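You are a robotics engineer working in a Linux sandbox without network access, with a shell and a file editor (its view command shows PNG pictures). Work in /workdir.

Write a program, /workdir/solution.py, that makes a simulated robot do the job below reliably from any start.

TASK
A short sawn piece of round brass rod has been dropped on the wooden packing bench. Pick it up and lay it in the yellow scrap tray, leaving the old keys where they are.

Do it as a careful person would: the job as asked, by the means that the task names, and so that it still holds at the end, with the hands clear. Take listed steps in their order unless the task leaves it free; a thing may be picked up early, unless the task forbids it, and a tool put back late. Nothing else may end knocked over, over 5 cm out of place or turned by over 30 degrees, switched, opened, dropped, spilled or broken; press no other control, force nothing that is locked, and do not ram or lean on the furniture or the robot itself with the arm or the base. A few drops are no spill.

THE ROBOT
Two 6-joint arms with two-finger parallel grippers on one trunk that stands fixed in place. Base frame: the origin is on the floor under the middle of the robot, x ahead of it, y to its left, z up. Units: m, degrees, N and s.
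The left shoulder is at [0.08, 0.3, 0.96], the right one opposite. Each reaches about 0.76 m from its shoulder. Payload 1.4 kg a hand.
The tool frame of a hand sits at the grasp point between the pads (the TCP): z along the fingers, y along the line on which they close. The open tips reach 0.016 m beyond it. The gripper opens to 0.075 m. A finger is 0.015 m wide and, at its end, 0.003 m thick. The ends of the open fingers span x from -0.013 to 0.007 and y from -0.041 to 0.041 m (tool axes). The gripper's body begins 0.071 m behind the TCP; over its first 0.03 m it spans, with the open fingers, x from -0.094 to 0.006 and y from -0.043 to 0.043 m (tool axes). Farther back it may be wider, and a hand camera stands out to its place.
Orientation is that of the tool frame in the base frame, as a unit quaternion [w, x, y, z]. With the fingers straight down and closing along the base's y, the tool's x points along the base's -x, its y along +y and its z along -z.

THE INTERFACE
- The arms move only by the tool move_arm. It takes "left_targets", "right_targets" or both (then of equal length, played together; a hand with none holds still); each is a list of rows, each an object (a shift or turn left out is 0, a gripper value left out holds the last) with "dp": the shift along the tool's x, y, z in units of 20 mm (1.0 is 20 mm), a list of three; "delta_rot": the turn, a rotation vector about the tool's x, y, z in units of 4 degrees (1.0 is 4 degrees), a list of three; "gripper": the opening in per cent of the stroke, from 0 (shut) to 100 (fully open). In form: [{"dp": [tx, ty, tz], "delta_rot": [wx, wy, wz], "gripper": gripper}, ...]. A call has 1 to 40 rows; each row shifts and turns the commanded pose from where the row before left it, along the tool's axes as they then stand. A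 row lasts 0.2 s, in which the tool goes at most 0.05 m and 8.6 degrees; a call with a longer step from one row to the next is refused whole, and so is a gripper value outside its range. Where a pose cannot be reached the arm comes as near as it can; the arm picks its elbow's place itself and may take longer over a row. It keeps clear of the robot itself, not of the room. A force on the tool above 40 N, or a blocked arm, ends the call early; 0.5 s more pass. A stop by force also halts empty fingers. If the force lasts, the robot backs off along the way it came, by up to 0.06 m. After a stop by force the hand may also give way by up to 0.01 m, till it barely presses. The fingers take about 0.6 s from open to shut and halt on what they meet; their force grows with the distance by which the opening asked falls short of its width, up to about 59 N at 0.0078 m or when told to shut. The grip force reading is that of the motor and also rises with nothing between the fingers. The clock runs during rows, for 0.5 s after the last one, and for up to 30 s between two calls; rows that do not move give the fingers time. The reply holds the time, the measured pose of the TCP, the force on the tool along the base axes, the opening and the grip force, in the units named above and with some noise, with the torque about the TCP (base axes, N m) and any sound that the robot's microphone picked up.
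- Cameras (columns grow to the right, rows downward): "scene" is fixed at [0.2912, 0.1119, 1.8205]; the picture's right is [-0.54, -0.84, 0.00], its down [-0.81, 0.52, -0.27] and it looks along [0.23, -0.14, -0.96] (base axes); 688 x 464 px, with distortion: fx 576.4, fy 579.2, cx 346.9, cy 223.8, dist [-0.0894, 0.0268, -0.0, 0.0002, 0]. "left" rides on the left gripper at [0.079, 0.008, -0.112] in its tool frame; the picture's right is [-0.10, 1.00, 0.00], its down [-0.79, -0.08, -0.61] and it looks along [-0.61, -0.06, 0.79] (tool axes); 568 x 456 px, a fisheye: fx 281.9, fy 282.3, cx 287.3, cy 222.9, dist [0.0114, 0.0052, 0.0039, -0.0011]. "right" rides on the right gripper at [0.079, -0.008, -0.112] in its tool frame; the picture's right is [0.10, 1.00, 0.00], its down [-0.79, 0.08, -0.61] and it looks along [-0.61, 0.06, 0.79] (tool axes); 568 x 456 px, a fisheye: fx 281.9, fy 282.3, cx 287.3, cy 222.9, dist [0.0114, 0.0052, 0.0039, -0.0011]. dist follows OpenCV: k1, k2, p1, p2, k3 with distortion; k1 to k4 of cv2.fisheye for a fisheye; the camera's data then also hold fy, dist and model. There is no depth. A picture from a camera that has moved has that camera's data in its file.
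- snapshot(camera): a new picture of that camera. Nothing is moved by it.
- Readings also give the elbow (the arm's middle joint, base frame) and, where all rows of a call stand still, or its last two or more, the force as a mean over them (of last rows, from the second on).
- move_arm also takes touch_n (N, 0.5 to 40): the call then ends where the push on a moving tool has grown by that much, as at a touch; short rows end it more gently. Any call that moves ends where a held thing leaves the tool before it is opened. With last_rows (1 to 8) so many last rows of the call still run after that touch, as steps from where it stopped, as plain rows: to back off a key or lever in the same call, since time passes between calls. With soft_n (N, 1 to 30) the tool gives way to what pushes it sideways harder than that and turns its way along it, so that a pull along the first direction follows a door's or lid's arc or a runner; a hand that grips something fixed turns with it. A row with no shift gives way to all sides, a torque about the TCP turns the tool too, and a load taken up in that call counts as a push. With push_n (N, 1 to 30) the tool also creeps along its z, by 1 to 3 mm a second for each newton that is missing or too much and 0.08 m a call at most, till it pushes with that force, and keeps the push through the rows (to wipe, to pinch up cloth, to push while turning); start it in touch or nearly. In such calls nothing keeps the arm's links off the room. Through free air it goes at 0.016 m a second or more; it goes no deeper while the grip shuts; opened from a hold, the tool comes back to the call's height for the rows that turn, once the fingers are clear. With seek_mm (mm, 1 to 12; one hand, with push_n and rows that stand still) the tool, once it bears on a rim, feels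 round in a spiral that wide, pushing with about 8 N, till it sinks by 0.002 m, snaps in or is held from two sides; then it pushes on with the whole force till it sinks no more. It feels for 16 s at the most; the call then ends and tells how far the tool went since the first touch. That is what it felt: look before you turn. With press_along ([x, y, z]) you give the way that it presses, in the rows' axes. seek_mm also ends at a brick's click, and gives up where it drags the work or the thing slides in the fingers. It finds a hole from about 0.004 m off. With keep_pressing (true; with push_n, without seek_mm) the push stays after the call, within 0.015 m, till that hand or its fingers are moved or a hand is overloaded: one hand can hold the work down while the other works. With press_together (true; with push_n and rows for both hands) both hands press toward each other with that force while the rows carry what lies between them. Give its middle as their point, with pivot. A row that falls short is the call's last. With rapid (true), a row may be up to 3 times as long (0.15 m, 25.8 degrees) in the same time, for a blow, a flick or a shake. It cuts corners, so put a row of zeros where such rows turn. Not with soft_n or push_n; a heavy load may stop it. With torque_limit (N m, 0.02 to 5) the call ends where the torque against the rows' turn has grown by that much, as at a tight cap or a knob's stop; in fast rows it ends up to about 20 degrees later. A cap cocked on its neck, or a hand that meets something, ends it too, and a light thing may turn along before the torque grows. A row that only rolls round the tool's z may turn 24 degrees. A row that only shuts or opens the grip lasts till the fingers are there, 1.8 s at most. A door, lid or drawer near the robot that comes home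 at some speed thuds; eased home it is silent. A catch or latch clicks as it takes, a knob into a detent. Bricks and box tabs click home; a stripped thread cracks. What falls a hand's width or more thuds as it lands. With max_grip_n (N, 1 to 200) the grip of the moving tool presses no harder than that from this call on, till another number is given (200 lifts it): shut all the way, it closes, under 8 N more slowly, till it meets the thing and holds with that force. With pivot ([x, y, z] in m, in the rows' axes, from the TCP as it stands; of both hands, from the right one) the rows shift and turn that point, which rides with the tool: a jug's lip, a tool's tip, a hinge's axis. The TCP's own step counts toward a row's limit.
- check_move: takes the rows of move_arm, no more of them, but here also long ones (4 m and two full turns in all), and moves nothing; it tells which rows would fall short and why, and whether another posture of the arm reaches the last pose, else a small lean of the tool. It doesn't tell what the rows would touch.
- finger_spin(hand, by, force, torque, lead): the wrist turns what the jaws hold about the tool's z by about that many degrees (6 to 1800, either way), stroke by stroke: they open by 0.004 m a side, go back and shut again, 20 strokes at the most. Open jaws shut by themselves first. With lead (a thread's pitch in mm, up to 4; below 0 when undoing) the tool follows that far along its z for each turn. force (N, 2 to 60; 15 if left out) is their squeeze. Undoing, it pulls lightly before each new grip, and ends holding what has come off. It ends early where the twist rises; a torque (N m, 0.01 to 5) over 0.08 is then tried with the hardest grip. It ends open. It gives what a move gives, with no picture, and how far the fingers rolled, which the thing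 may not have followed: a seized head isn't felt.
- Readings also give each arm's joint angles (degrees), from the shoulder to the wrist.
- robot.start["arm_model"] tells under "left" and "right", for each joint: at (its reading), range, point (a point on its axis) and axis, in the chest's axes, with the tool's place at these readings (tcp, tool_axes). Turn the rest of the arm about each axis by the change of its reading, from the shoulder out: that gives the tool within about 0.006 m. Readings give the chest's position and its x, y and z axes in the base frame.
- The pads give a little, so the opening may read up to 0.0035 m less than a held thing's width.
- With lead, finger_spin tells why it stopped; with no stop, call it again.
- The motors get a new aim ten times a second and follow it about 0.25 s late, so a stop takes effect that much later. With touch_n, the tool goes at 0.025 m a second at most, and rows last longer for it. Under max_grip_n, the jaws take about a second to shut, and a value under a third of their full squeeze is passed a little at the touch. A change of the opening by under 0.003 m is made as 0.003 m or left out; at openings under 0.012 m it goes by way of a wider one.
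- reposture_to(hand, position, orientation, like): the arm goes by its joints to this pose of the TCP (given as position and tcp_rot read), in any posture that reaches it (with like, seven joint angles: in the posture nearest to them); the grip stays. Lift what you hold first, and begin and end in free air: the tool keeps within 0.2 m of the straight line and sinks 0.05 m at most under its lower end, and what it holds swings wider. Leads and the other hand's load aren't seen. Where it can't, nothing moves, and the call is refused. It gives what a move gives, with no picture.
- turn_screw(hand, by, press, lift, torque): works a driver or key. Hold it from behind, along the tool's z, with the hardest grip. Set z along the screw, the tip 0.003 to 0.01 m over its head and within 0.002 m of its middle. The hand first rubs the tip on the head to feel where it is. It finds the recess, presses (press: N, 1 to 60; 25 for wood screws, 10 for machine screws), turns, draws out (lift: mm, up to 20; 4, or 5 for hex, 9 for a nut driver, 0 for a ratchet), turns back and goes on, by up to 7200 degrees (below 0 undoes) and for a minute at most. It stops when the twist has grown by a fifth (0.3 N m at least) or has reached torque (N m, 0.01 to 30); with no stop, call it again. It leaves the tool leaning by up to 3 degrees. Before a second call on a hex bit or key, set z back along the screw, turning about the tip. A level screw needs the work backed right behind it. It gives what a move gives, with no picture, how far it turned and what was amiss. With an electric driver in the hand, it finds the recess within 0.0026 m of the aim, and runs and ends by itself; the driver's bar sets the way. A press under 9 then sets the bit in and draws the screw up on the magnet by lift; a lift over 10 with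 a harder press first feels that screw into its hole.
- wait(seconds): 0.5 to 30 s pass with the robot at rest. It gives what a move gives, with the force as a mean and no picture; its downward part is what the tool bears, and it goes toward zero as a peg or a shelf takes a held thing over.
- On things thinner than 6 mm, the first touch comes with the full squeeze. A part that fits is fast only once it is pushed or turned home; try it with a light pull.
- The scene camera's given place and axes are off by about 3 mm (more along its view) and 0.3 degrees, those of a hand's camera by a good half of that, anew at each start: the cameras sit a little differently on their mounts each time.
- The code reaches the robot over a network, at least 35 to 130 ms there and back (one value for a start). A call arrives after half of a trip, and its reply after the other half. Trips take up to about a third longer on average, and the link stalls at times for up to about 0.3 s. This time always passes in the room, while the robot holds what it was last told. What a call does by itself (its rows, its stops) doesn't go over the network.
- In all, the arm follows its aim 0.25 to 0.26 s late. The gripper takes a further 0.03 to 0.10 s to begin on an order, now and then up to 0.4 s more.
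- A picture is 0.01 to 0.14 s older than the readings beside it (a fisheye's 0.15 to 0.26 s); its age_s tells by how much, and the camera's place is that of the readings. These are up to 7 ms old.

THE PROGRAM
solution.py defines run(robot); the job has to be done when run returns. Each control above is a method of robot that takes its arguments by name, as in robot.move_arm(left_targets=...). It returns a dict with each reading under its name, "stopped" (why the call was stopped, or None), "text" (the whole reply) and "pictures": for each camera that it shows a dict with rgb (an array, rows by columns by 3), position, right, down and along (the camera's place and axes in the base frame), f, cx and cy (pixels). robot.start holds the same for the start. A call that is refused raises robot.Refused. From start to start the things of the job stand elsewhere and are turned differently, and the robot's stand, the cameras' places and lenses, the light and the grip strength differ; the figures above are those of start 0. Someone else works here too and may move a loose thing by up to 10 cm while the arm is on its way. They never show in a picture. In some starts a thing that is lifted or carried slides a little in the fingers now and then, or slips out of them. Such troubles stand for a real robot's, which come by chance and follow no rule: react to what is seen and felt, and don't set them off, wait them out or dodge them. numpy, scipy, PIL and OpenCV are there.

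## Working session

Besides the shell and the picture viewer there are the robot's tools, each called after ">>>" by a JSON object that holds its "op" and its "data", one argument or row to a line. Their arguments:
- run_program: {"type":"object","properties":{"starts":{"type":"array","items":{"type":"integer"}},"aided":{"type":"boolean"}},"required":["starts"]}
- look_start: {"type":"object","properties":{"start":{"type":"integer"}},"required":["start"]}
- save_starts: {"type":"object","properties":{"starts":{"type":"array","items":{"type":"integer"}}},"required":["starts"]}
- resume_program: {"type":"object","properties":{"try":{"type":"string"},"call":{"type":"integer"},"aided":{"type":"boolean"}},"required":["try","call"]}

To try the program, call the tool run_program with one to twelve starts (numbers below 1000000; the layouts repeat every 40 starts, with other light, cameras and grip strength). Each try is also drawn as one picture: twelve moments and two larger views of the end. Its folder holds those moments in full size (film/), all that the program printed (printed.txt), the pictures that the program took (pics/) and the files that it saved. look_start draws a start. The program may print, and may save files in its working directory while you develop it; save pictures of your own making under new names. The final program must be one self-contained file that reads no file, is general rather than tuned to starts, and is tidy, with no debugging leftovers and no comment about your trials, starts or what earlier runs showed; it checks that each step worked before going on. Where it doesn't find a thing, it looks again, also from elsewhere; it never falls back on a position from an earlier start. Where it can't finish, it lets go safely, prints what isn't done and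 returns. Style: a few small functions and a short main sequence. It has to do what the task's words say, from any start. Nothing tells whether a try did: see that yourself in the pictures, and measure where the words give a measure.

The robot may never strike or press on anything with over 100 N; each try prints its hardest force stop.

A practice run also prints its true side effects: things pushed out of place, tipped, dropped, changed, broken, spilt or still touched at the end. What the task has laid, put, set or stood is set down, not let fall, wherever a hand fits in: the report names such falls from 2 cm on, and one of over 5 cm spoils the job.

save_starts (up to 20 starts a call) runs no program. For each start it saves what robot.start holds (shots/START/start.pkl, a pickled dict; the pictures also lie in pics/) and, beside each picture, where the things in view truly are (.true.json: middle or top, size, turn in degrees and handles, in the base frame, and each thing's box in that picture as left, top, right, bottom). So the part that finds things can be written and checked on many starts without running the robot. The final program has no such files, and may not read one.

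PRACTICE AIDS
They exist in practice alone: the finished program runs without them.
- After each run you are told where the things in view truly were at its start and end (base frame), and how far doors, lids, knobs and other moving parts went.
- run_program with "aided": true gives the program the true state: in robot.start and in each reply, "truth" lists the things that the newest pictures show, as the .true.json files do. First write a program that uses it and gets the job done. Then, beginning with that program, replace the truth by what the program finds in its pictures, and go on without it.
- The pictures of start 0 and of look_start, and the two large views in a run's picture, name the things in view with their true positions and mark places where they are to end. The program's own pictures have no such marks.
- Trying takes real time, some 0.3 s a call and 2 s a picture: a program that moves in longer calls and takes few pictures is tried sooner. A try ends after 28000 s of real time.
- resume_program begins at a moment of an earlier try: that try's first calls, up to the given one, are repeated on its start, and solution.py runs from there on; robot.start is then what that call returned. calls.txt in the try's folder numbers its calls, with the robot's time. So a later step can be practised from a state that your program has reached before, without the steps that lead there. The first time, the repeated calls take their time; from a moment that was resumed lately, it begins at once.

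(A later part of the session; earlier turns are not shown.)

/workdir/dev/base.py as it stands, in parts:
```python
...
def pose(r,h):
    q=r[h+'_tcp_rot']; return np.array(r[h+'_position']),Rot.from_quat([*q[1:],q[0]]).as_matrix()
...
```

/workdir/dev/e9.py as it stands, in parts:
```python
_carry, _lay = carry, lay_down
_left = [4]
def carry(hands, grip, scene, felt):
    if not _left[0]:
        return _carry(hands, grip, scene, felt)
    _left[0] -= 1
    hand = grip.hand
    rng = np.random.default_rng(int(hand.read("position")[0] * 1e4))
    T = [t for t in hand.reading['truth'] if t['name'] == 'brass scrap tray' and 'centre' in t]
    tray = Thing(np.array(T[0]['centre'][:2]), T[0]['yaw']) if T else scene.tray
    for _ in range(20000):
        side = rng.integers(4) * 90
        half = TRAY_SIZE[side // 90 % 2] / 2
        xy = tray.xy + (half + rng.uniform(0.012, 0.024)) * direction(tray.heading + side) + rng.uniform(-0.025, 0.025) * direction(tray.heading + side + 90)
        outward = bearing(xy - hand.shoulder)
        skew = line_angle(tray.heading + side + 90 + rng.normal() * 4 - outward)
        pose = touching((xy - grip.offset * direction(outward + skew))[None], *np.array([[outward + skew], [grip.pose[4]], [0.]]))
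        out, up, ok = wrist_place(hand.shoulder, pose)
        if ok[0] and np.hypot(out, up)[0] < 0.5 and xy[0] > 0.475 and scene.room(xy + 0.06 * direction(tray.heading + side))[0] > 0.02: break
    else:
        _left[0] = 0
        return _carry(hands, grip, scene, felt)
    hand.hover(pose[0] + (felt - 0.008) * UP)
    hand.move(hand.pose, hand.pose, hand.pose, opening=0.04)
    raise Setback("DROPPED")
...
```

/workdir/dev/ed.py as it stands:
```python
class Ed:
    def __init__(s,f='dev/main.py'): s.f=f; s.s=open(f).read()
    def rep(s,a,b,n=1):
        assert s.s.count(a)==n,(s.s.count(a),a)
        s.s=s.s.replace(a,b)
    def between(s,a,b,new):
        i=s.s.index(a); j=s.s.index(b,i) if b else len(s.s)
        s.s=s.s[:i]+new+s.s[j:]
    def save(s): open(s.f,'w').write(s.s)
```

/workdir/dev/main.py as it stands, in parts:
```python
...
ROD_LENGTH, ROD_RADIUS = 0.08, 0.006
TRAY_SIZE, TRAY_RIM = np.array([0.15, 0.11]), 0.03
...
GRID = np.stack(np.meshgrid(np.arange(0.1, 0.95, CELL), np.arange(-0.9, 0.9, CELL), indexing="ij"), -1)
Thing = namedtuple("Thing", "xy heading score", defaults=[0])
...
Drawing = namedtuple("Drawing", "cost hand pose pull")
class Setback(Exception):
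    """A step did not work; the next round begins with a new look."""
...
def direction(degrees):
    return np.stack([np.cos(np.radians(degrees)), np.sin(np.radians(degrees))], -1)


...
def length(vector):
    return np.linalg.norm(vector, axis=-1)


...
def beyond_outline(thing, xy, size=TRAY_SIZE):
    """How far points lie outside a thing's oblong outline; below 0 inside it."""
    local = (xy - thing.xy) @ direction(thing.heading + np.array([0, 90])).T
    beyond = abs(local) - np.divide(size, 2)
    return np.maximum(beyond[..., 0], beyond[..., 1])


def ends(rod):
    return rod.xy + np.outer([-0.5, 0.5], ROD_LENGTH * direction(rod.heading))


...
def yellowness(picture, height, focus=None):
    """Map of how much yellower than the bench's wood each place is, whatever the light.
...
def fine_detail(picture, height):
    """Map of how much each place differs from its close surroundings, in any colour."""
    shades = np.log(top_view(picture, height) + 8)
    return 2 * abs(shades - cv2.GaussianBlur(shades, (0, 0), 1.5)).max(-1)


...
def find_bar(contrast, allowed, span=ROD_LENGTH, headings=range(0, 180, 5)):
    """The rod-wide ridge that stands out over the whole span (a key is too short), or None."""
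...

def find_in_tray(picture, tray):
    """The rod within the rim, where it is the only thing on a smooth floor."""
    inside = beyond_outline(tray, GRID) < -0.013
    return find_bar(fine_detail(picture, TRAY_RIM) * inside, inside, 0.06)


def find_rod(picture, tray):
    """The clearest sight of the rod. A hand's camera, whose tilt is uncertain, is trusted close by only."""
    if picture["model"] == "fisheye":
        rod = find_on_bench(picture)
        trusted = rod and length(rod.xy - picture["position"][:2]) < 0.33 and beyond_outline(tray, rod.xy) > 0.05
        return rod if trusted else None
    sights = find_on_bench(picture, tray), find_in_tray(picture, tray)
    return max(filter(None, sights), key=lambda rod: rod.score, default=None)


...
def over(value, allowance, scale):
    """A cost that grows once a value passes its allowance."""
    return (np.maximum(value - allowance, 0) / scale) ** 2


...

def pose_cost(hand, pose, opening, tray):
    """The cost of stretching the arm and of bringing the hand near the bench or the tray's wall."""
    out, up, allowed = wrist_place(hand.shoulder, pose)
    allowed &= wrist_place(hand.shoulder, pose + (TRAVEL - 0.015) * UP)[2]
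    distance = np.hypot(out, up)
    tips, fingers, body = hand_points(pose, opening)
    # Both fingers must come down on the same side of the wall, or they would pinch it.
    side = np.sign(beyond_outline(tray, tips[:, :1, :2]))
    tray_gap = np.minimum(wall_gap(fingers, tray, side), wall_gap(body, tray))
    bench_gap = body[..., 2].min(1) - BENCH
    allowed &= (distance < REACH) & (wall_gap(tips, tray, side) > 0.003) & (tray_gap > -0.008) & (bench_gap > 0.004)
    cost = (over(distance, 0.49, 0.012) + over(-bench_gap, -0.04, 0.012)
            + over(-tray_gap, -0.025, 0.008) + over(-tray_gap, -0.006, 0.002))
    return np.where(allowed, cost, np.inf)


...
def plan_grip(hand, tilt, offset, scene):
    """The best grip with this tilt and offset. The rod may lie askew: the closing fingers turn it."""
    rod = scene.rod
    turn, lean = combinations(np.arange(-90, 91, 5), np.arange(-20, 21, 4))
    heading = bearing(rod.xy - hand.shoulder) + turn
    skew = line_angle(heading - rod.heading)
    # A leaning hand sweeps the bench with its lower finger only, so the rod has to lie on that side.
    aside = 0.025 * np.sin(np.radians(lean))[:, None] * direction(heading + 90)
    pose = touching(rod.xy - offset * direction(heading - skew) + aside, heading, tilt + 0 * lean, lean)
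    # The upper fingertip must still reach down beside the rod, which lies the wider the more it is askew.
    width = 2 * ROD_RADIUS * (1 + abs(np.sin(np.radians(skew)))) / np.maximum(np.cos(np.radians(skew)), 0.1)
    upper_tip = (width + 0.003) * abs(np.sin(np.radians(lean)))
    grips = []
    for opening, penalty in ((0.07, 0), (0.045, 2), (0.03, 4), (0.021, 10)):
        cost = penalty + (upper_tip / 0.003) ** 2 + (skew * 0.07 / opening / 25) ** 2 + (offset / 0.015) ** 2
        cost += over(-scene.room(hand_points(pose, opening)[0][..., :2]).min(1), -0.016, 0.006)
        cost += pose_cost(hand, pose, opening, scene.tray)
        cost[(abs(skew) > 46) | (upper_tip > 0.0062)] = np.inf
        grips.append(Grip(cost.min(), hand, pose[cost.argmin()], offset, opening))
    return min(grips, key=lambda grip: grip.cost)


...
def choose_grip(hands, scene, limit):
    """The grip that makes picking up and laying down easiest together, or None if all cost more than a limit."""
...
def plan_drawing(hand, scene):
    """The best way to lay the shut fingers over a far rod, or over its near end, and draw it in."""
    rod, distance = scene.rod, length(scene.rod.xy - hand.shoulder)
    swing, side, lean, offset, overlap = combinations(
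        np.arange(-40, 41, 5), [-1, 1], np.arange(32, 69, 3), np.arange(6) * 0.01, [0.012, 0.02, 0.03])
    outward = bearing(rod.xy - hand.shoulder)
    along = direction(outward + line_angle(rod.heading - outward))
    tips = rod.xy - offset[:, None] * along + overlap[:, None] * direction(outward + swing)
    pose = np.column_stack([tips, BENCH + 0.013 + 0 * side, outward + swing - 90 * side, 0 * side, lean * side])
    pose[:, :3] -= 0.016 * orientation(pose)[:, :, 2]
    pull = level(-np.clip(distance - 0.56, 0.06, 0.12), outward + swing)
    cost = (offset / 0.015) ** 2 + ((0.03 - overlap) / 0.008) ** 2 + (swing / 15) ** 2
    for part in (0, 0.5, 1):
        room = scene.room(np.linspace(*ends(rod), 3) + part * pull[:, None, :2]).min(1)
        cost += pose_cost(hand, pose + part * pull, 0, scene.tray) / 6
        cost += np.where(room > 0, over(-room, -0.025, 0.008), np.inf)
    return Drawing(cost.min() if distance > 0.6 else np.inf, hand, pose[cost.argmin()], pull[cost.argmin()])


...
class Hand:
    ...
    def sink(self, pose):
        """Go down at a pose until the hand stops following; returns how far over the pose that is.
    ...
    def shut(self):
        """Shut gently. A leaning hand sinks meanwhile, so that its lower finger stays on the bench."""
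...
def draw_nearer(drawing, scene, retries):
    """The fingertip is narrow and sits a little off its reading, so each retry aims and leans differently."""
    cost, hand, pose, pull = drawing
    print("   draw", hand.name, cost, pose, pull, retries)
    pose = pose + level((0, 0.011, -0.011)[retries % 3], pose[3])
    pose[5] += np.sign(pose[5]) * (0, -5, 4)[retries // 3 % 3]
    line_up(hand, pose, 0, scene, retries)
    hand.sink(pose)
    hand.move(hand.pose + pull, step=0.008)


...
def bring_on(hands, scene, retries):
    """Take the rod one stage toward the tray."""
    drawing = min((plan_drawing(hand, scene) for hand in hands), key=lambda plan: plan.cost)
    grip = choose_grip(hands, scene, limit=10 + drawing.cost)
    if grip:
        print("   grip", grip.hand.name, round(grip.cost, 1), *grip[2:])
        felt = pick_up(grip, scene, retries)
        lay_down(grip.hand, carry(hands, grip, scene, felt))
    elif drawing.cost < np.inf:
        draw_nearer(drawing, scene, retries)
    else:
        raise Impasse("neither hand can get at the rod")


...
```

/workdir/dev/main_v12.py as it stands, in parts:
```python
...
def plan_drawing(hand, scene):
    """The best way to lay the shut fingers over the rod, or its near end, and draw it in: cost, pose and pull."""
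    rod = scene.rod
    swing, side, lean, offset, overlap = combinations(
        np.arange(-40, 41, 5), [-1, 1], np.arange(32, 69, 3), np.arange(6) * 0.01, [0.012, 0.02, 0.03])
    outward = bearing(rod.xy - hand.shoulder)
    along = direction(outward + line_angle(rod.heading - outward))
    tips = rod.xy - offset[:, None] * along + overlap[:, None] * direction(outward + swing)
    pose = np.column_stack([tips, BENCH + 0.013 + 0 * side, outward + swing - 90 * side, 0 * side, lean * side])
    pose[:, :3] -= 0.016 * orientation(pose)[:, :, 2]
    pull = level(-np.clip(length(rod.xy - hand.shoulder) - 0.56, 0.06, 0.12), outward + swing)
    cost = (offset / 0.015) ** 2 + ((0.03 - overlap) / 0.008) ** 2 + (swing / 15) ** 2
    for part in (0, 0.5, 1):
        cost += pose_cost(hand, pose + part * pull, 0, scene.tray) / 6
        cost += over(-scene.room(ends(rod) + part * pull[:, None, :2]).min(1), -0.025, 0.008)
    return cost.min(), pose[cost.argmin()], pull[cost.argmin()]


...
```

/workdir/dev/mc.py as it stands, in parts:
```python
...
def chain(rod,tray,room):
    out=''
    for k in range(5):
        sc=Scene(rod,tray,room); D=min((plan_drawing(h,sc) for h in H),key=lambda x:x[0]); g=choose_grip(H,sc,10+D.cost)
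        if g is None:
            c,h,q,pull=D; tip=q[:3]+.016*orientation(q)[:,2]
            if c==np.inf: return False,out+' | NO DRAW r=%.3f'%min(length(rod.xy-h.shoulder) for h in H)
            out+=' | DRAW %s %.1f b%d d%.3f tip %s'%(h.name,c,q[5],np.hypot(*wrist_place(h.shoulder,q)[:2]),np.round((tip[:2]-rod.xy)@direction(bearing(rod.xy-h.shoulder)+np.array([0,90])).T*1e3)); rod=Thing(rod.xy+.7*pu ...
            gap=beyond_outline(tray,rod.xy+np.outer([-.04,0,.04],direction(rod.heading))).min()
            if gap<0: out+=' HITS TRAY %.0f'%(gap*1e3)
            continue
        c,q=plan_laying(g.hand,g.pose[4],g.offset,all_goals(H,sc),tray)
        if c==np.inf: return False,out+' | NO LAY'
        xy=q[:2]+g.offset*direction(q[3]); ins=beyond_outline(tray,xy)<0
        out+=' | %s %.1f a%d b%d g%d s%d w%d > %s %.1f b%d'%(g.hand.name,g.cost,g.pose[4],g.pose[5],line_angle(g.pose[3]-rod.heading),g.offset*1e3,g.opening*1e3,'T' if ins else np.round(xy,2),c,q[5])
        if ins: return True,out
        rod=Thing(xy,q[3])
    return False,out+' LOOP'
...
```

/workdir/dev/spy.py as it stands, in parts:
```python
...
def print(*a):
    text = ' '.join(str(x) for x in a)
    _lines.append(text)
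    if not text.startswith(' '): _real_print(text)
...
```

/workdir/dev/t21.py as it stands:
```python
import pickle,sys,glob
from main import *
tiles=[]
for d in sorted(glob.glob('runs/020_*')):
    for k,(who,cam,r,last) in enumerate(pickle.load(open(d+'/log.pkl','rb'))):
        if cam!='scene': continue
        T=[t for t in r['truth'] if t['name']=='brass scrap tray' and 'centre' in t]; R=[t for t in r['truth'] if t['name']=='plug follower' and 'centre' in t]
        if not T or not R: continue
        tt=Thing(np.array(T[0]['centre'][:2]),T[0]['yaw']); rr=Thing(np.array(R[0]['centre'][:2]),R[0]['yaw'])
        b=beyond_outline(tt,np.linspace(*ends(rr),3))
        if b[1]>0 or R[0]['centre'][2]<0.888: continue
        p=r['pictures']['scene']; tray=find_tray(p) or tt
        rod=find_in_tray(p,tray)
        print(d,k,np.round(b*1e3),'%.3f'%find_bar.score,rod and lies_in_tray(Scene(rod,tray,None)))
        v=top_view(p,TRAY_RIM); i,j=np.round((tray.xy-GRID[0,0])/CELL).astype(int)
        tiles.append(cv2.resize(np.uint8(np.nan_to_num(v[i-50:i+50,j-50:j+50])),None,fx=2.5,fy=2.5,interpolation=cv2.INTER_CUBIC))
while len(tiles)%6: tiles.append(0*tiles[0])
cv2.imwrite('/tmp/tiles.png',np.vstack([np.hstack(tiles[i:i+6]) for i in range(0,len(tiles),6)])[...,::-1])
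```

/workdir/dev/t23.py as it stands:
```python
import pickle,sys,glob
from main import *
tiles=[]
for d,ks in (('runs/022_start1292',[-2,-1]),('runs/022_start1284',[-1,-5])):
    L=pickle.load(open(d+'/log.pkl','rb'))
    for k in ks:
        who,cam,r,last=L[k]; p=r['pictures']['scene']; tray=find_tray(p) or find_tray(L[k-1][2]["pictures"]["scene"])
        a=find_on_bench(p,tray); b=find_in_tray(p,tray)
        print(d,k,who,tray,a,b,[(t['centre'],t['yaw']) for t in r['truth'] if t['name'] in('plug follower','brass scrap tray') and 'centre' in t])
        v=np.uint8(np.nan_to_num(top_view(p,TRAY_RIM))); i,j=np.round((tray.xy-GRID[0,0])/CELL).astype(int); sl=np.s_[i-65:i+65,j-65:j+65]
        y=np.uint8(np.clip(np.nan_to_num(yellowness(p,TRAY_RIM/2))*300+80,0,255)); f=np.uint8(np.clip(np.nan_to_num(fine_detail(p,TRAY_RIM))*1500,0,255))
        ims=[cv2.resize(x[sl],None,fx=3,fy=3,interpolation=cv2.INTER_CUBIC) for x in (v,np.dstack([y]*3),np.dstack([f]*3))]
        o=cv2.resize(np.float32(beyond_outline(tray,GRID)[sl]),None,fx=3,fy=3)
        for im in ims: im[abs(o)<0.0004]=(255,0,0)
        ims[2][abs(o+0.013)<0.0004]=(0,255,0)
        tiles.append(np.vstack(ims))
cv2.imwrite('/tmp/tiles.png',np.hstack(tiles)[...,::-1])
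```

View /tmp/tiles.png

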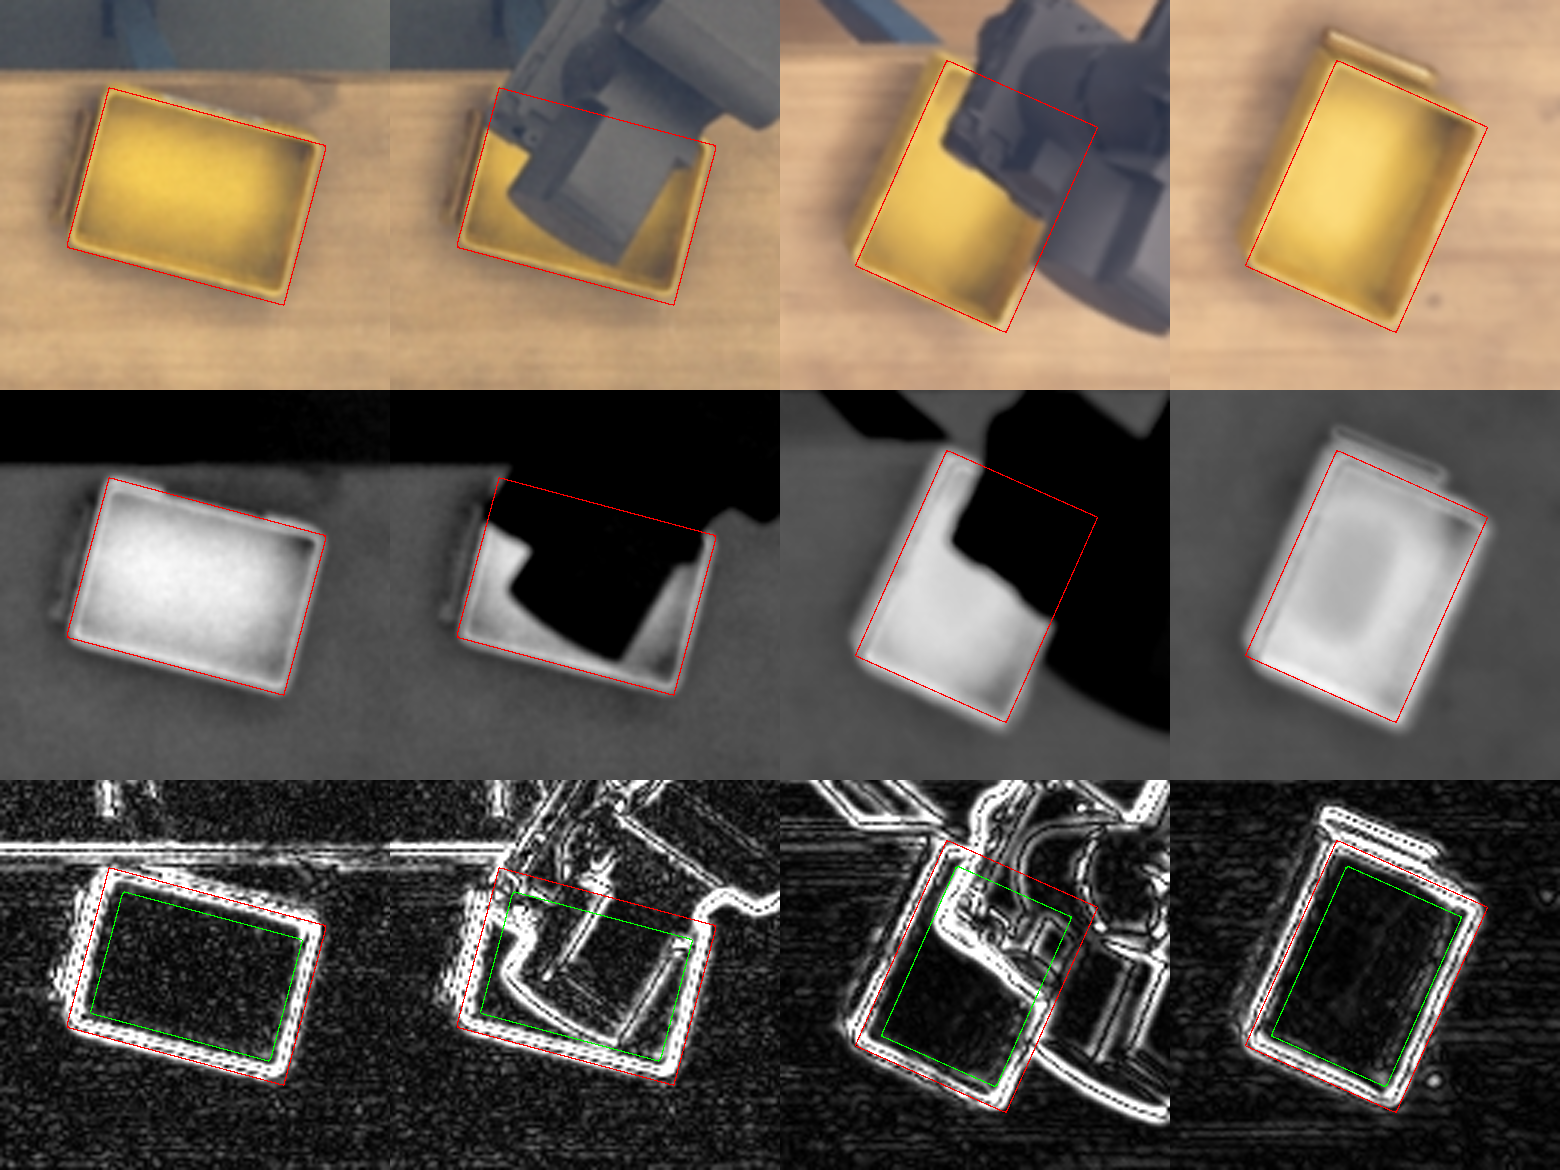

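```bash
cd /workdir && python3 - <<'EOF'
import sys
sys.path.insert(0,'dev')
from ed import Ed
e=Ed()
e.between('''def find_in_tray(picture, tray):''','''def find_rod(picture, tray):''','''def find_in_tray(picture, tray):
    """The rod within the rim, where it is the only thing on a smooth floor. The grey arms are left out."""
    arms = cv2.erode(np.uint8(yellowness(picture, TRAY_RIM) < -0.1), np.ones((7, 7)))
    inside = (beyond_outline(tray, GRID) < -0.013) & (cv2.dilate(arms, np.ones((19, 19))) == 0)
    return find_bar(fine_detail(picture, TRAY_RIM) * inside, inside, 0.06)


''')
e.rep('''def pose_cost(hand, pose, opening, tray):''','''def pose_cost(hand, pose, opening, tray, least_gap=-0.008):''')
e.rep('''(tray_gap > -0.008) &''','''(tray_gap > least_gap) &''')
e.rep('''pose_cost(hand, pose + part * pull, 0, scene.tray) / 6''','''pose_cost(hand, pose + part * pull, 0, scene.tray, least_gap=0.008) / 6''')
e.between('''    grips = []
    for opening, penalty in''','''        cost += over(-scene.room(hand_points''','''    # The rod's ends swing and shoot forward as it is turned, so they need room.
    turned = pose[:, None, :2] + (offset + ROD_LENGTH * np.array([[-0.5], [0.5]])) * direction(heading)[:, None]
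    swing_cost = over(-scene.room(turned).min(1), -0.05 * abs(np.sin(np.radians(skew))), 0.008)
    grips = []
    for opening, penalty in ((0.07, 0), (0.045, 2), (0.03, 4), (0.021, 10)):
        cost = penalty + swing_cost + (upper_tip / 0.003) ** 2 + (skew * 0.07 / opening / 25) ** 2 + (offset / 0.015) ** 2
''')
e.rep('''    rod, distance = scene.rod, length(scene.rod.xy - hand.shoulder)
''','''    rod = scene.rod
''')
e.rep('''-np.clip(distance - 0.56, 0.06, 0.12)''','''-np.clip(length(rod.xy - hand.shoulder) - 0.56, 0.06, 0.12)''')
e.rep('''    return Drawing(cost.min() if distance > 0.6 else np.inf, hand, pose[cost.argmin()], pull[cost.argmin()])
''','''    return Drawing(cost.min(), hand, pose[cost.argmin()], pull[cost.argmin()])


def choose_drawing(hands, scene):
    """The easier hand's drawing, or None if the rod is near enough already or cannot be drawn."""
    if all(length(scene.rod.xy - hand.shoulder) > 0.6 for hand in hands):
        drawing = min((plan_drawing(hand, scene) for hand in hands), key=lambda plan: plan.cost)
        return drawing if drawing.cost < np.inf else None
''')
e.rep('''    drawing = min((plan_drawing(hand, scene) for hand in hands), key=lambda plan: plan.cost)
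    grip = choose_grip(hands, scene, limit=10 + drawing.cost)
''','''    drawing = choose_drawing(hands, scene)
    grip = choose_grip(hands, scene, limit=10 + drawing.cost if drawing else np.inf)
''')
e.rep('''    elif drawing.cost < np.inf:
''','''    elif drawing:
''')
e.rep('''    hand.sink(pose)
    hand.shut()
''','''    if hand.sink(pose) > 0.015 and retries < 3:
        raise Setback(f"the {hand.name} hand came down on something")
    hand.shut()
''')
e.save()
e=Ed('dev/mc.py')
e.rep('''D=min((plan_drawing(h,sc) for h in H),key=lambda x:x[0]); g=choose_grip(H,sc,10+D.cost)
        if g is None:
            c,h,q,pull=D;''','''D=choose_drawing(H,sc); g=choose_grip(H,sc,10+D.cost if D else np.inf)
        if g is None:
            if D is None: return False,out+' | NO DRAW r=%.3f'%min(length(rod.xy-h.shoulder) for h in H)
            c,h,q,pull=D;''')
e.save()
EOF
cat dev/t17.py; OMP_NUM_THREADS=1 python3 dev/t23.py; OMP_NUM_THREADS=1 python3 dev/t21.py; time OMP_NUM_THREADS=1 python3 dev/mc.py 0 > /tmp/new3.txt; diff /tmp/new2.txt /tmp/new3.txt
```

```text
import pickle,glob,re,sys,json,os
sys.path.insert(0,'dev')
from multiprocessing import Pool
from main import *
np.set_printoptions(precision=3,suppress=True,linewidth=200)
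src=re.sub(r'None, 0\.04\d*','None, 0.0',open('dev/main.py').read())
M={}; exec(src,M); fb=M['find_bar']
def job(a):
    i,p,t=a
    r=[x for x in t if x['name']=='plug follower']
    T=[x for x in t if x['name']=='brass scrap tray' and 'centre' in x][0]; T=Thing(np.array(T['centre'][:2]),T['yaw'])
    tray=find_tray(p); ts=find_tray.score
    if tray is None: print('no tray',i,ts); tray=T
    c=np.array(r[0]['centre'][:2]) if r else np.zeros(2)
    intray=beyond_outline(T,c)<0
    M['find_bar']=fb
    rod=M['find_in_tray' if intray else 'find_on_bench'](p,tray); s=fb.score
    def masked(contrast,allowed,*a): return fb(contrast,allowed&(length(GRID-c)>0.06),*a)
    M['find_bar']=masked; masked.score=0
    f=M['find_on_bench'](p,tray); fs=masked.score
    es=0
    if not intray: M['find_bar']=fb; M['find_in_tray'](p,tray); es=fb.score
    near=min(t,key=lambda x:length(np.array(x.get('centre',x.get('top'))[:2])-f.xy))
    return i,ts,s,length(rod.xy-c) if r else 0,fs,f.xy,near['name'],length(np.array(near.get('centre',near.get('top'))[:2])-f.xy),es,length(tray.xy-T.xy),intray,line_angle(rod.heading-r[0]['yaw']) if r else 0
def jobs():
    if len(sys.argv)==1:
        for i in sorted(int(x) for x in os.listdir('shots')):
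            yield i,pickle.load(open(f'shots/{i}/start.pkl','rb'))['pictures']['scene'],json.load(open(f'shots/{i}/pics/000_scene.true.json'))['things']
    for d in sys.argv[1:]:
        for k,(c,cam,r,last) in enumerate(pickle.load(open(d+'/log.pkl','rb'))[:30]):
            if c in('views','survey') and cam=='scene' and any(x['name']=='brass scrap tray' and 'centre' in x for x in r.get('truth') or []): yield d[5:]+':%d'%k,r['pictures']['scene'],r['truth']
if __name__=='__main__':
    R=Pool().map(job,list(jobs())); print(len(R))
    print('tray min',sorted((round(float(r[1]),2),r[0]) for r in R)[:6],'err',max(r[9] for r in R))
    print('rod min',sorted((round(float(r[2]),3),r[0]) for r in R if not r[10])[:8]); print('in tray min',sorted((round(float(r[2]),3),r[0]) for r in R if r[10])[:4])
    print('err max',sorted((round(float(r[3]),3),r[0],float(r[11])) for r in R)[-5:]); print('ang max',sorted((abs(float(r[11])),r[0]) for r in R)[-5:])
    print('empty tray max',sorted((round(float(r[8]),3),r[0]) for r in R)[-5:])
    for r in sorted(R,key=lambda r:-r[4])[:8]: print(r[0],'true %.3f false %.3f'%(r[2],r[4]),r[5],r[6],'%.3f'%r[7])
runs/022_start1292 -2 views Thing(xy=array([0.522, 0.062]), heading=75, score=0) None None [([0.51, -0.025, 0.886], -15.0), ([0.522, 0.058, 0.895], -104.0)]
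runs/022_start1292 -1 views Thing(xy=array([0.522, 0.062]), heading=75, score=0) None None [([0.51, -0.025, 0.886], -15.0), ([0.522, 0.058, 0.895], -104.0)]
runs/022_start1284 -1 views Thing(xy=array([0.54 , 0.082]), heading=156, score=0) None None [([0.477, 0.145, 0.886], 65.0), ([0.534, 0.078, 0.895], 155.0)]
runs/022_start1284 -5 views Thing(xy=array([0.624, 0.12 ]), heading=156, score=0) Thing(xy=array([0.54092308, 0.14230769]), heading=70, score=np.float32(0.08233495)) None [([0.534, 0.135, 0.886], 68.0), ([0.616, 0.117, 0.895], 157.0)]
runs/020_start1012 6 [ -6. -20. -25.] 0.106 True
runs/020_start1012 7 [ -5. -11. -12.] 0.102 True
runs/020_start1012 8 [ -6. -24. -31.] 0.087 True
runs/020_start1012 9 [ -8. -18. -18.] 0.088 True
runs/020_start1012 10 [ -8. -12. -11.] 0.106 True
runs/020_start1012 11 [ -9. -12. -12.] 0.112 True
runs/020_start1012 12 [-11. -22. -14.] 0.101 True
runs/020_start1012 13 [-11. -13. -14.] 0.102 True
runs/020_start1020 2 [-47. -36.  -7.] 0.081 True
runs/020_start1022 6 [-24. -23.  -9.] 0.100 True
runs/020_start1022 7 [-11. -11.  -8.] 0.045 None
runs/020_start1022 8 [-13. -12. -10.] 0.045 None
runs/020_start1022 9 [-11. -10. -10.] 0.045 None
runs/020_start1022 10 [-10. -10. -10.] 0.045 None
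runs/020_start1022 11 [-10. -10. -10.] 0.045 None
runs/020_start1022 12 [-12. -11.  -9.] 0.045 None
runs/020_start1022 13 [-11. -11. -11.] 0.045 None
10c10
< 9 gap-1000 [0.674 0.088] 70  | DRAW L 0.1 b-47 d0.491 tip [30. -3.] | L 3.7 a40 b-4 g-43 s0 w70 > T 3.6 b-15
---
> 9 gap-1000 [0.674 0.088] 70  | DRAW L 0.1 b-47 d0.491 tip [30. -3.] | L 4.9 a35 b-16 g-23 s0 w70 > T 2.4 b-30
26c26
< 25 gap-1000 [0.636 0.133] 160  | L 0.1 a40 b0 g-1 s0 w70 > [0.53 0.05] 9.4 b0 | R 0.1 a35 b0 g-5 s0 w70 > T 0.0 b0
---
> 25 gap-1000 [0.636 0.133] 160  | L 0.1 a40 b0 g-1 s0 w70 > [0.53 0.05] 9.4 b0 | R 0.2 a35 b0 g-5 s0 w70 > T 0.0 b0
36c36
< 35 gap-1000 [0.546 0.112] 165  | R 4.4 a40 b12 g20 s10 w70 > T 2.7 b15
---
> 35 gap-1000 [0.546 0.112] 165  | R 4.5 a40 b16 g10 s10 w70 > T 2.7 b15
real	1m39.921s
user	2m59.492s
sys	0m2.207s
```

```bash
cd /workdir && OMP_NUM_THREADS=1 python3 dev/t17.py runs/019_* runs/021_* 2>&1 | cut -c1-260; OMP_NUM_THREADS=1 python3 dev/t17.py 2>&1 | cut -c1-260 | head -7
```

```text
no tray 021_start1310:11 0.72
63
tray min [(0.72, '021_start1310:11'), (0.75, '021_start1329:11'), (0.76, '019_start1008:4'), (0.85, '021_start1329:1'), (0.88, '019_start1008:0'), (0.92, '019_start1020:4')] err 0.008062257748299087
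rod min [(0.02, '021_start1301:1'), (0.064, '019_start1019:0'), (0.081, '021_start1301:11'), (0.082, '021_start1301:13'), (0.082, '021_start1301:9'), (0.083, '021_start1301:0'), (0.084, '021_start1301:7'), (0.085, '021_start1301:16')]
in tray min [(0.062, '019_start1001:7'), (0.067, '019_start1008:4'), (0.067, '019_start1019:4'), (0.09, '021_start1301:20')]
err max [(0.011, '021_start1301:20', 2.0), (0.012, '019_start1075:4', -4.0), (0.014, '019_start1004:7', 1.0), (0.015, '019_start1020:4', -5.0), (0.368, '021_start1301:1', 2.0)]
ang max [(3.0, '021_start1329:16'), (3.0, '021_start1329:20'), (4.0, '019_start1019:4'), (4.0, '019_start1075:4'), (5.0, '019_start1020:4')]
empty tray max [(0.024, '021_start1304:9'), (0.025, '021_start1310:1'), (0.027, '019_start1001:0'), (0.03, '019_start1001:3'), (0.03, '021_start1304:1')]
019_start1006:4 true 0.110 false 0.022 [ 0.464 -0.187] brass scrap tray 0.081
019_start1020:4 true 0.094 false 0.022 [0.948 0.063] plug follower 0.422
019_start1020:0 true 0.142 false 0.021 [ 0.808 -0.176] shop rag 0.274
021_start1301:1 true 0.020 false 0.020 [0.105 0.545] plug follower 0.368
021_start1310:5 true 0.155 false 0.020 [0.912 0.305] plug follower 0.286
019_start1022:0 true 0.139 false 0.020 [0.429 0.259] plug follower 0.195
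019_start1006:0 true 0.119 false 0.020 [ 0.463 -0.182] brass scrap tray 0.082
021_start1301:11 true 0.081 false 0.019 [0.739 0.417] brass scrap tray 0.318
100
tray min [(0.88, 1008), (0.88, 1164), (0.92, 1014), (0.92, 1021), (0.92, 1040), (0.92, 1080)] err 0.01702938636592559
rod min [(0.04, 1004), (0.049, 4), (0.065, 1019), (0.079, 1084), (0.08, 17), (0.082, 1036), (0.086, 0), (0.092, 5)]
in tray min []
err max [(0.011, 4, -1.0), (0.011, 23, 1.0), (0.011, 1061, 2.0), (0.011, 1097, 4.0), (0.013, 1000, 0.0)]
ang max [(4.0, 14), (4.0, 1001), (4.0, 1032), (4.0, 1057), (4.0, 1097)]
empty tray max [(0.028, 1), (0.028, 1018), (0.029, 1001), (0.038, 1000), (0.039, 1036)]
```

```bash
cd /workdir && cat > dev/t24.py <<'EOF'
import glob,re,sys
from main import *
for f in sorted(glob.glob('runs/01[0-9]_*/log.txt')+glob.glob('runs/02[1-9]_*/log.txt')):
    tray=None; last=None; out=[]
    for l in open(f):
        m=re.search(r'TRAY \[([-\d.]+), ([-\d.]+)\] y([-\d.]+)',l)
        if m: tray=Thing(np.array([float(m[1]),float(m[2])]),float(m[3]))
        m=re.search(r'ROD \[([-\d.]+), ([-\d.]+), ([-\d.]+)\] y([-\d.]+)',l)
        if m:
            rod=Thing(np.array([float(m[1]),float(m[2])]),float(m[4]))
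            if re.search(r' shut|\.shut|draw',l) and not out: break
            if last is not None and (out or length(rod.xy-last.xy)>0.02):
                if not out: first=last
                out.append(rod)
                if len(out)>2: break
            last=rod
    if out and tray: print(f[5:-8],first.xy,'->',out[-1].xy,'d %.0f'%(1e3*length(out[-1].xy-first.xy)),'gap %.0f'%(1e3*beyond_outline(tray,np.linspace(*ends(out[-1]),9)).min()))
EOF
python3 dev/t24.py
```

```text
011_start15 [0.645 0.218] -> [0.589 0.202] d 58 gap 142
011_start18 [0.654 0.113] -> [0.574 0.125] d 81 gap 151
011_start28 [0.68  0.213] -> [0.734 0.226] d 56 gap 105
011_start36 [0.608 0.13 ] -> [0.664 0.105] d 61 gap 60
013_start5 [0.81  0.083] -> [0.807 0.178] d 95 gap 288
019_start1001 [0.516 0.151] -> [0.491 0.075] d 80 gap 90
019_start1004 [0.507 0.232] -> [0.579 0.237] d 72 gap 93
021_start1301 [0.469 0.593] -> [0.512 0.552] d 59 gap 75
022_start1302 [0.494 0.076] -> [0.541 0.096] d 51 gap 42
```

```bash
cd /workdir && sed -i 's/if ok\[0\] and np.hypot/if ok[0] and wrist_place(hand.shoulder, pose + 0.09 * UP)[2][0] and np.hypot/; s/_left = \[4\]/_left = [3]/; s/rng.uniform(0.012, 0.024)/rng.uniform(0.016, 0.028)/' dev/e9.py && cat dev/main.py dev/e9.py dev/spy.py > solution.py
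```

```text
(no output)
```

>>> {"op": "run_program", "data": {
  "starts": [1364,1342,1372,1368,1392,1394],
  "aided": true
}}

```text
start 1364: the program ran to its end; ended at 115 s after 66 calls; force stops 0; side effects: none; picture: runs/023_start1364/film.png
truly, at the start (base frame, m): plug follower middle [0.507, 0.232, 0.886], turned -54.0 degrees; brass scrap tray top [0.562, 0.062, 0.883], turned 165.0 degrees; shop rag middle [0.652, -0.401, 0.881], its own corners [[0.5, -0.285, 0.881], [0.533, -0.543, 0.881], [0.794, -0.513, 0.881], [0.762, -0.256, 0.883]], 100% lying open; brass scrap tray middle [0.562, 0.062, 0.895], turned 165.0 degrees; old key middle [0.707, 0.381, 0.881], turned -100.0 degrees; polishing cloth middle [0.6, 0.601, 0.881], its own corners [[0.448, 0.677, 0.881], [0.449, 0.673, 0.883], [0.749, 0.673, 0.883], [0.749, 0.674, 0.881]], 52% lying open; old key middle [0.757, 0.401, 0.881], turned -108.0 degrees; old key middle [0.77, -0.199, 0.881], turned -76.0 degrees; old key middle [0.82, -0.179, 0.881], turned -65.0 degrees
truly, at the end (base frame, m): plug follower middle [0.562, 0.061, 0.889], turned -8.0 degrees; brass scrap tray top [0.562, 0.062, 0.883], turned 165.0 degrees; brass scrap tray middle [0.562, 0.062, 0.895], turned 165.0 degrees; shop rag middle [0.652, -0.401, 0.881], its own corners [[0.5, -0.285, 0.881], [0.533, -0.543, 0.881], [0.794, -0.513, 0.881], [0.762, -0.256, 0.883]], 100% lying open; old key middle [0.707, 0.381, 0.881], turned -100.0 degrees; polishing cloth middle [0.6, 0.601, 0.881], its own corners [[0.448, 0.677, 0.881], [0.449, 0.673, 0.883], [0.749, 0.673, 0.883], [0.749, 0.674, 0.881]], 52% lying open
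STATE beyond [120.  95.  70.] seen off 4 tray [0.562 0.062] 165.0
GRIP left 0.0 tilt/lean [30.  0.] skew 2 0 0.07 0
Setback: the left hand missed the rod or caught something else with it.
STATE beyond [76. 51. 26.] seen off 4 tray [0.562 0.062] 165.0
GRIP left 0.5 tilt/lean [35.  0.] skew -4 0.01 0.07 0
Setback: a move of the left arm ended early (stopped in row 6 (left hand): the held thing left the tool; the commanded pose is now the measured one).
STATE beyond [86. 58. 29.] seen off 3 tray [0.562 0.062] 165.0
GRIP left 0.0 tilt/lean [35.  0.] skew -3 0 0.07 1
Setback: DROPPED.
STATE beyond [32. 31. 29.] seen off 4 tray [0.562 0.062] 165.0
GRIP left 16.0 tilt/lean [40.  8.] skew -16 0 0.03 0
Setback: a move of the left arm ended early (stopped in row 8 (left hand): the held thing left the tool; the commanded pose is now the measured one).
STATE beyond [-36. -54. -35.] seen off 5 tray [0.562 0.062] 165.0
Done: the rod lies in the yellow tray.

start 1342: the program ran to its end; ended at 134 s after 79 calls; force stops 0; side effects: none; picture: runs/023_start1342/film.png
truly, at the start (base frame, m): plug follower middle [0.494, 0.076, 0.886], turned -69.0 degrees; brass scrap tray top [0.567, -0.063, 0.883], turned 78.0 degrees; brass scrap tray middle [0.567, -0.063, 0.895], turned 78.0 degrees; shop rag middle [0.652, -0.451, 0.881], its own corners [[0.5, -0.335, 0.881], [0.533, -0.593, 0.881], [0.794, -0.563, 0.881], [0.762, -0.306, 0.883]], 100% lying open; polishing cloth middle [0.6, 0.551, 0.881], its own corners [[0.448, 0.627, 0.881], [0.449, 0.623, 0.883], [0.749, 0.623, 0.883], [0.749, 0.624, 0.881]], 52% lying open; old key middle [0.77, -0.249, 0.881], turned -76.0 degrees; old key middle [0.77, 0.252, 0.881], turned -100.0 degrees; old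 key middle [0.82, 0.272, 0.881], turned -108.0 degrees; old key middle [0.82, -0.229, 0.881], turned -65.0 degrees
truly, at the end (base frame, m): plug follower middle [0.58, -0.065, 0.889], turned -114.0 degrees; brass scrap tray top [0.576, -0.061, 0.883], turned 79.0 degrees; brass scrap tray middle [0.576, -0.061, 0.895], turned 79.0 degrees; shop rag middle [0.652, -0.451, 0.881], its own corners [[0.5, -0.335, 0.881], [0.533, -0.593, 0.881], [0.794, -0.563, 0.881], [0.762, -0.306, 0.883]], 100% lying open; polishing cloth middle [0.6, 0.551, 0.881], its own corners [[0.448, 0.627, 0.881], [0.449, 0.623, 0.883], [0.749, 0.623, 0.883], [0.749, 0.624, 0.881]], 52% lying open
STATE beyond [79. 46. 24.] seen off 7 tray [ 0.567 -0.063] 78.0
GRIP right 1.6 tilt/lean [35. -8.] skew -19 0 0.07 0
Setback: DROPPED.
STATE beyond [26. 23. 20.] seen off 7 tray [ 0.567 -0.062] 78.0
GRIP right 26.4 tilt/lean [40.  4.] skew 16 -0.02 0.021 0
Setback: DROPPED.
STATE beyond [28. 43. 58.] seen off 7 tray [ 0.567 -0.062] 78.0
GRIP right 3.2 tilt/lean [40.  0.] skew 6 0.01 0.045 0
Setback: DROPPED.
STATE beyond [26. 30. 33.] seen off 7 tray [ 0.567 -0.062] 78.0
GRIP right 11.3 tilt/lean [40.  0.] skew 6 0.01 0.03 0
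STATE beyond [-39. -50. -33.] seen off 9 tray [ 0.576 -0.061] 79.0
Done: the rod lies in the yellow tray.

start 1372: the program ran to its end; ended at 121 s after 66 calls; force stops 0; side effects: none; picture: runs/023_start1372/film.png
truly, at the start (base frame, m): plug follower middle [0.635, 0.178, 0.886], turned -20.0 degrees; brass scrap tray top [0.521, 0.054, 0.883], turned -104.0 degrees; brass scrap tray middle [0.521, 0.054, 0.895], turned -104.0 degrees; shop rag middle [0.652, -0.451, 0.881], its own corners [[0.5, -0.335, 0.881], [0.533, -0.593, 0.881], [0.794, -0.563, 0.881], [0.762, -0.306, 0.883]], 100% lying open; old key middle [0.717, 0.331, 0.881], turned -100.0 degrees; polishing cloth middle [0.6, 0.551, 0.881], its own corners [[0.448, 0.627, 0.881], [0.449, 0.623, 0.883], [0.749, 0.623, 0.883], [0.749, 0.624, 0.881]], 52% lying open; old key middle [0.77, -0.249, 0.881], turned -76.0 degrees; old key middle [0.767, 0.351, 0.881], turned -108.0 degrees; old key middle [0.82, -0.229, 0.881], turned -65.0 degrees
truly, at the end (base frame, m): plug follower middle [0.5, 0.077, 0.906], turned -13.0 degrees; brass scrap tray top [0.52, 0.053, 0.883], turned -104.0 degrees; brass scrap tray middle [0.52, 0.053, 0.895], turned -104.0 degrees; shop rag middle [0.652, -0.451, 0.881], its own corners [[0.5, -0.335, 0.881], [0.533, -0.593, 0.881], [0.794, -0.563, 0.881], [0.762, -0.306, 0.883]], 100% lying open; polishing cloth middle [0.6, 0.551, 0.881], its own corners [[0.448, 0.627, 0.881], [0.449, 0.623, 0.883], [0.749, 0.623, 0.883], [0.749, 0.624, 0.881]], 52% lying open; old key middle [0.717, 0.331, 0.881], turned -100.0 degrees
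STATE beyond [77. 73. 69.] seen off 1 tray [0.521 0.054] -104.0
GRIP left 0.0 tilt/lean [35.  0.] skew -2 0 0.07 0
Setback: a move of the left arm ended early (stopped in row 7 (left hand): the held thing left the tool; the commanded pose is now the measured one).
STATE beyond [80. 75. 69.] seen off 2 tray [0.521 0.054] -104.0
GRIP left 0.0 tilt/lean [35.  0.] skew -2 0 0.07 1
Setback: DROPPED.
STATE beyond [22. 22. 21.] seen off 1 tray [0.521 0.054] -104.0
GRIP left 28.1 tilt/lean [40.  0.] skew -12 0 0.021 0
Setback: DROPPED.
STATE beyond [27. 23. 18.] seen off 2 tray [0.521 0.053] -104.0
GRIP left 23.3 tilt/lean [40. -4.] skew -2 0.02 0.021 0
Setback: a move of the left arm ended early (stopped in row 8 (left hand): the held thing left the tool; the commanded pose is now the measured one).
STATE beyond [ 10. -30. -40.] seen off 9 tray [0.52  0.053] -104.0
Done: the rod lies in the yellow tray.

start 1368: the program ran to its end; ended at 140 s after 77 calls; force stops 0; side effects: none; picture: runs/023_start1368/film.png
truly, at the start (base frame, m): plug follower middle [0.625, 0.103, 0.886], turned -170.0 degrees; brass scrap tray top [0.591, -0.023, 0.883], turned -97.0 degrees; polishing cloth middle [0.6, 0.501, 0.881], its own corners [[0.448, 0.577, 0.881], [0.449, 0.573, 0.883], [0.749, 0.573, 0.883], [0.749, 0.574, 0.881]], 52% lying open; shop rag middle [0.652, -0.501, 0.881], its own corners [[0.5, -0.385, 0.881], [0.533, -0.643, 0.881], [0.794, -0.613, 0.881], [0.762, -0.356, 0.883]], 100% lying open; brass scrap tray middle [0.591, -0.023, 0.895], turned -97.0 degrees; old key middle [0.77, -0.299, 0.881], turned -76.0 degrees; old key middle [0.82, -0.279, 0.881], turned -65.0 degrees; old key middle [0.818, 0.281, 0.881], turned -100.0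 degrees
truly, at the end (base frame, m): plug follower middle [0.605, -0.015, 0.889], turned 93.0 degrees; brass scrap tray top [0.594, -0.029, 0.883], turned -96.0 degrees; polishing cloth middle [0.6, 0.501, 0.881], its own corners [[0.448, 0.577, 0.881], [0.449, 0.573, 0.883], [0.749, 0.573, 0.883], [0.749, 0.574, 0.881]], 52% lying open; brass scrap tray middle [0.594, -0.029, 0.895], turned -96.0 degrees; shop rag middle [0.652, -0.501, 0.881], its own corners [[0.5, -0.385, 0.881], [0.533, -0.643, 0.881], [0.794, -0.613, 0.881], [0.762, -0.356, 0.883]], 100% lying open
STATE beyond [66. 54. 43.] seen off 3 tray [ 0.591 -0.023] -97.0
GRIP left 4.2 tilt/lean [35. -4.] skew -14 0 0.045 0
Setback: DROPPED.
STATE beyond [27. 26. 26.] seen off 3 tray [ 0.591 -0.023] -97.0
GRIP left 15.7 tilt/lean [30. -4.] skew 2 0.02 0.03 0
Setback: DROPPED.
STATE beyond [28. 45. 62.] seen off 3 tray [ 0.591 -0.023] -97.0
GRIP left 1.7 tilt/lean [35.  4.] skew -20 0.01 0.07 0
Setback: DROPPED.
STATE beyond [18. 21. 23.] seen off 2 tray [ 0.591 -0.024] -97.0
GRIP left 28.0 tilt/lean [40.  0.] skew -12 0.02 0.021 0
STATE beyond [-39. -46. -20.] seen off 6 tray [ 0.594 -0.029] -96.0
Done: the rod lies in the yellow tray.

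start 1392: the program ran to its end; ended at 151 s after 88 calls; force stops 0; side effects: none; picture: runs/023_start1392/film.png
truly, at the start (base frame, m): plug follower middle [0.51, 0.185, 0.886], turned 129.0 degrees; brass scrap tray top [0.572, 0.011, 0.883], turned 21.0 degrees; shop rag middle [0.652, -0.451, 0.881], its own corners [[0.5, -0.335, 0.881], [0.533, -0.593, 0.881], [0.794, -0.563, 0.881], [0.762, -0.306, 0.883]], 100% lying open; polishing cloth middle [0.6, 0.551, 0.881], its own corners [[0.448, 0.627, 0.881], [0.449, 0.623, 0.883], [0.749, 0.623, 0.883], [0.749, 0.624, 0.881]], 52% lying open; brass scrap tray middle [0.572, 0.011, 0.895], turned 21.0 degrees; old key middle [0.77, 0.277, 0.881], turned -100.0 degrees; old key middle [0.77, -0.249, 0.881], turned -76.0 degrees; old key middle [0.82, 0.297, 0.881], turned -108.0 degrees; old key middle [0.82, -0.229, 0.881], turned -65.0 degrees
truly, at the end (base frame, m): plug follower middle [0.581, 0.002, 0.889], turned 179.0 degrees; brass scrap tray top [0.579, 0.006, 0.883], turned 21.0 degrees; shop rag middle [0.652, -0.451, 0.881], its own corners [[0.5, -0.335, 0.881], [0.533, -0.593, 0.881], [0.794, -0.563, 0.881], [0.762, -0.306, 0.883]], 100% lying open; polishing cloth middle [0.6, 0.551, 0.881], its own corners [[0.448, 0.627, 0.881], [0.449, 0.623, 0.883], [0.749, 0.623, 0.883], [0.749, 0.624, 0.881]], 52% lying open; brass scrap tray middle [0.579, 0.006, 0.895], turned 21.0 degrees
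STATE beyond [ 92. 130. 168.] seen off 2 tray [0.572 0.011] 21.0
GRIP left 0.0 tilt/lean [35.  0.] skew 0 0 0.07 0
Setback: DROPPED.
STATE beyond [38. 43. 47.] seen off 3 tray [0.572 0.011] 21.0
GRIP left 5.1 tilt/lean [35. -4.] skew -8 0.01 0.045 0
Setback: DROPPED.
STATE beyond [38. 47. 56.] seen off 3 tray [0.573 0.009] 22.0
GRIP left 3.2 tilt/lean [35. -4.] skew -6 0 0.045 0
Setback: DROPPED.
STATE beyond [15. 15. 14.] seen off 2 tray [0.573 0.009] 22.0
GRIP right 41.3 tilt/lean [40. 12.] skew -13 0 0.021 0
Setback: the right hand came down on something.
STATE beyond [18. 17. 16.] seen off 3 tray [0.573 0.01 ] 21.0
GRIP left 34.8 tilt/lean [40.  4.] skew -13 0 0.021 1
STATE beyond [-36. -51. -38.] seen off 9 tray [0.579 0.006] 21.0
Done: the rod lies in the yellow tray.

start 1394: the program ran to its end; ended at 136 s after 75 calls; force stops 0; side effects: none; picture: runs/023_start1394/film.png
truly, at the start (base frame, m): plug follower middle [0.571, 0.271, 0.886], turned 128.0 degrees; brass scrap tray top [0.587, 0.035, 0.883], turned 145.0 degrees; shop rag middle [0.652, -0.401, 0.881], its own corners [[0.5, -0.285, 0.881], [0.533, -0.543, 0.881], [0.794, -0.513, 0.881], [0.762, -0.256, 0.883]], 100% lying open; brass scrap tray middle [0.587, 0.035, 0.895], turned 145.0 degrees; polishing cloth middle [0.6, 0.601, 0.881], its own corners [[0.448, 0.677, 0.881], [0.449, 0.673, 0.883], [0.749, 0.673, 0.883], [0.749, 0.674, 0.881]], 52% lying open; old key middle [0.77, -0.199, 0.881], turned -76.0 degrees; old key middle [0.82, -0.179, 0.881], turned -65.0 degrees; old key middle [0.836, 0.381, 0.881], turned -100.0 degrees
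truly, at the end (base frame, m): plug follower middle [0.532, -0.024, 0.886], turned 140.0 degrees; brass scrap tray top [0.587, 0.035, 0.883], turned 145.0 degrees; shop rag middle [0.652, -0.401, 0.881], its own corners [[0.5, -0.285, 0.881], [0.533, -0.543, 0.881], [0.794, -0.513, 0.881], [0.762, -0.256, 0.883]], 100% lying open; brass scrap tray middle [0.587, 0.035, 0.895], turned 145.0 degrees; polishing cloth middle [0.6, 0.601, 0.881], its own corners [[0.448, 0.677, 0.881], [0.449, 0.673, 0.883], [0.749, 0.673, 0.883], [0.749, 0.674, 0.881]], 52% lying open
STATE beyond [117. 129. 141.] seen off 5 tray [0.587 0.035] 145.0
GRIP left 0.0 tilt/lean [35.  0.] skew 1 0 0.07 0
Setback: the left hand missed the rod or caught something else with it.
STATE beyond [214. 225. 237.] seen off 5 tray [0.587 0.035] 145.0
GRIP left 0.2 tilt/lean [40.  0.] skew 6 0 0.07 0
Setback: DROPPED.
STATE beyond [41. 59. 78.] seen off 5 tray [0.587 0.035] 145.0
GRIP left 0.6 tilt/lean [40.  0.] skew -8 0.01 0.07 0
Setback: DROPPED.
STATE beyond [27. 25. 23.] seen off 7 tray [0.587 0.035] 145.0
GRIP left 20.3 tilt/lean [40.  0.] skew 10 0 0.021 0
Setback: DROPPED.
STATE beyond [28. 25. 21.] seen off 120 tray [0.587 0.035] 145.0
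Done: the rod lies in the yellow tray.
```

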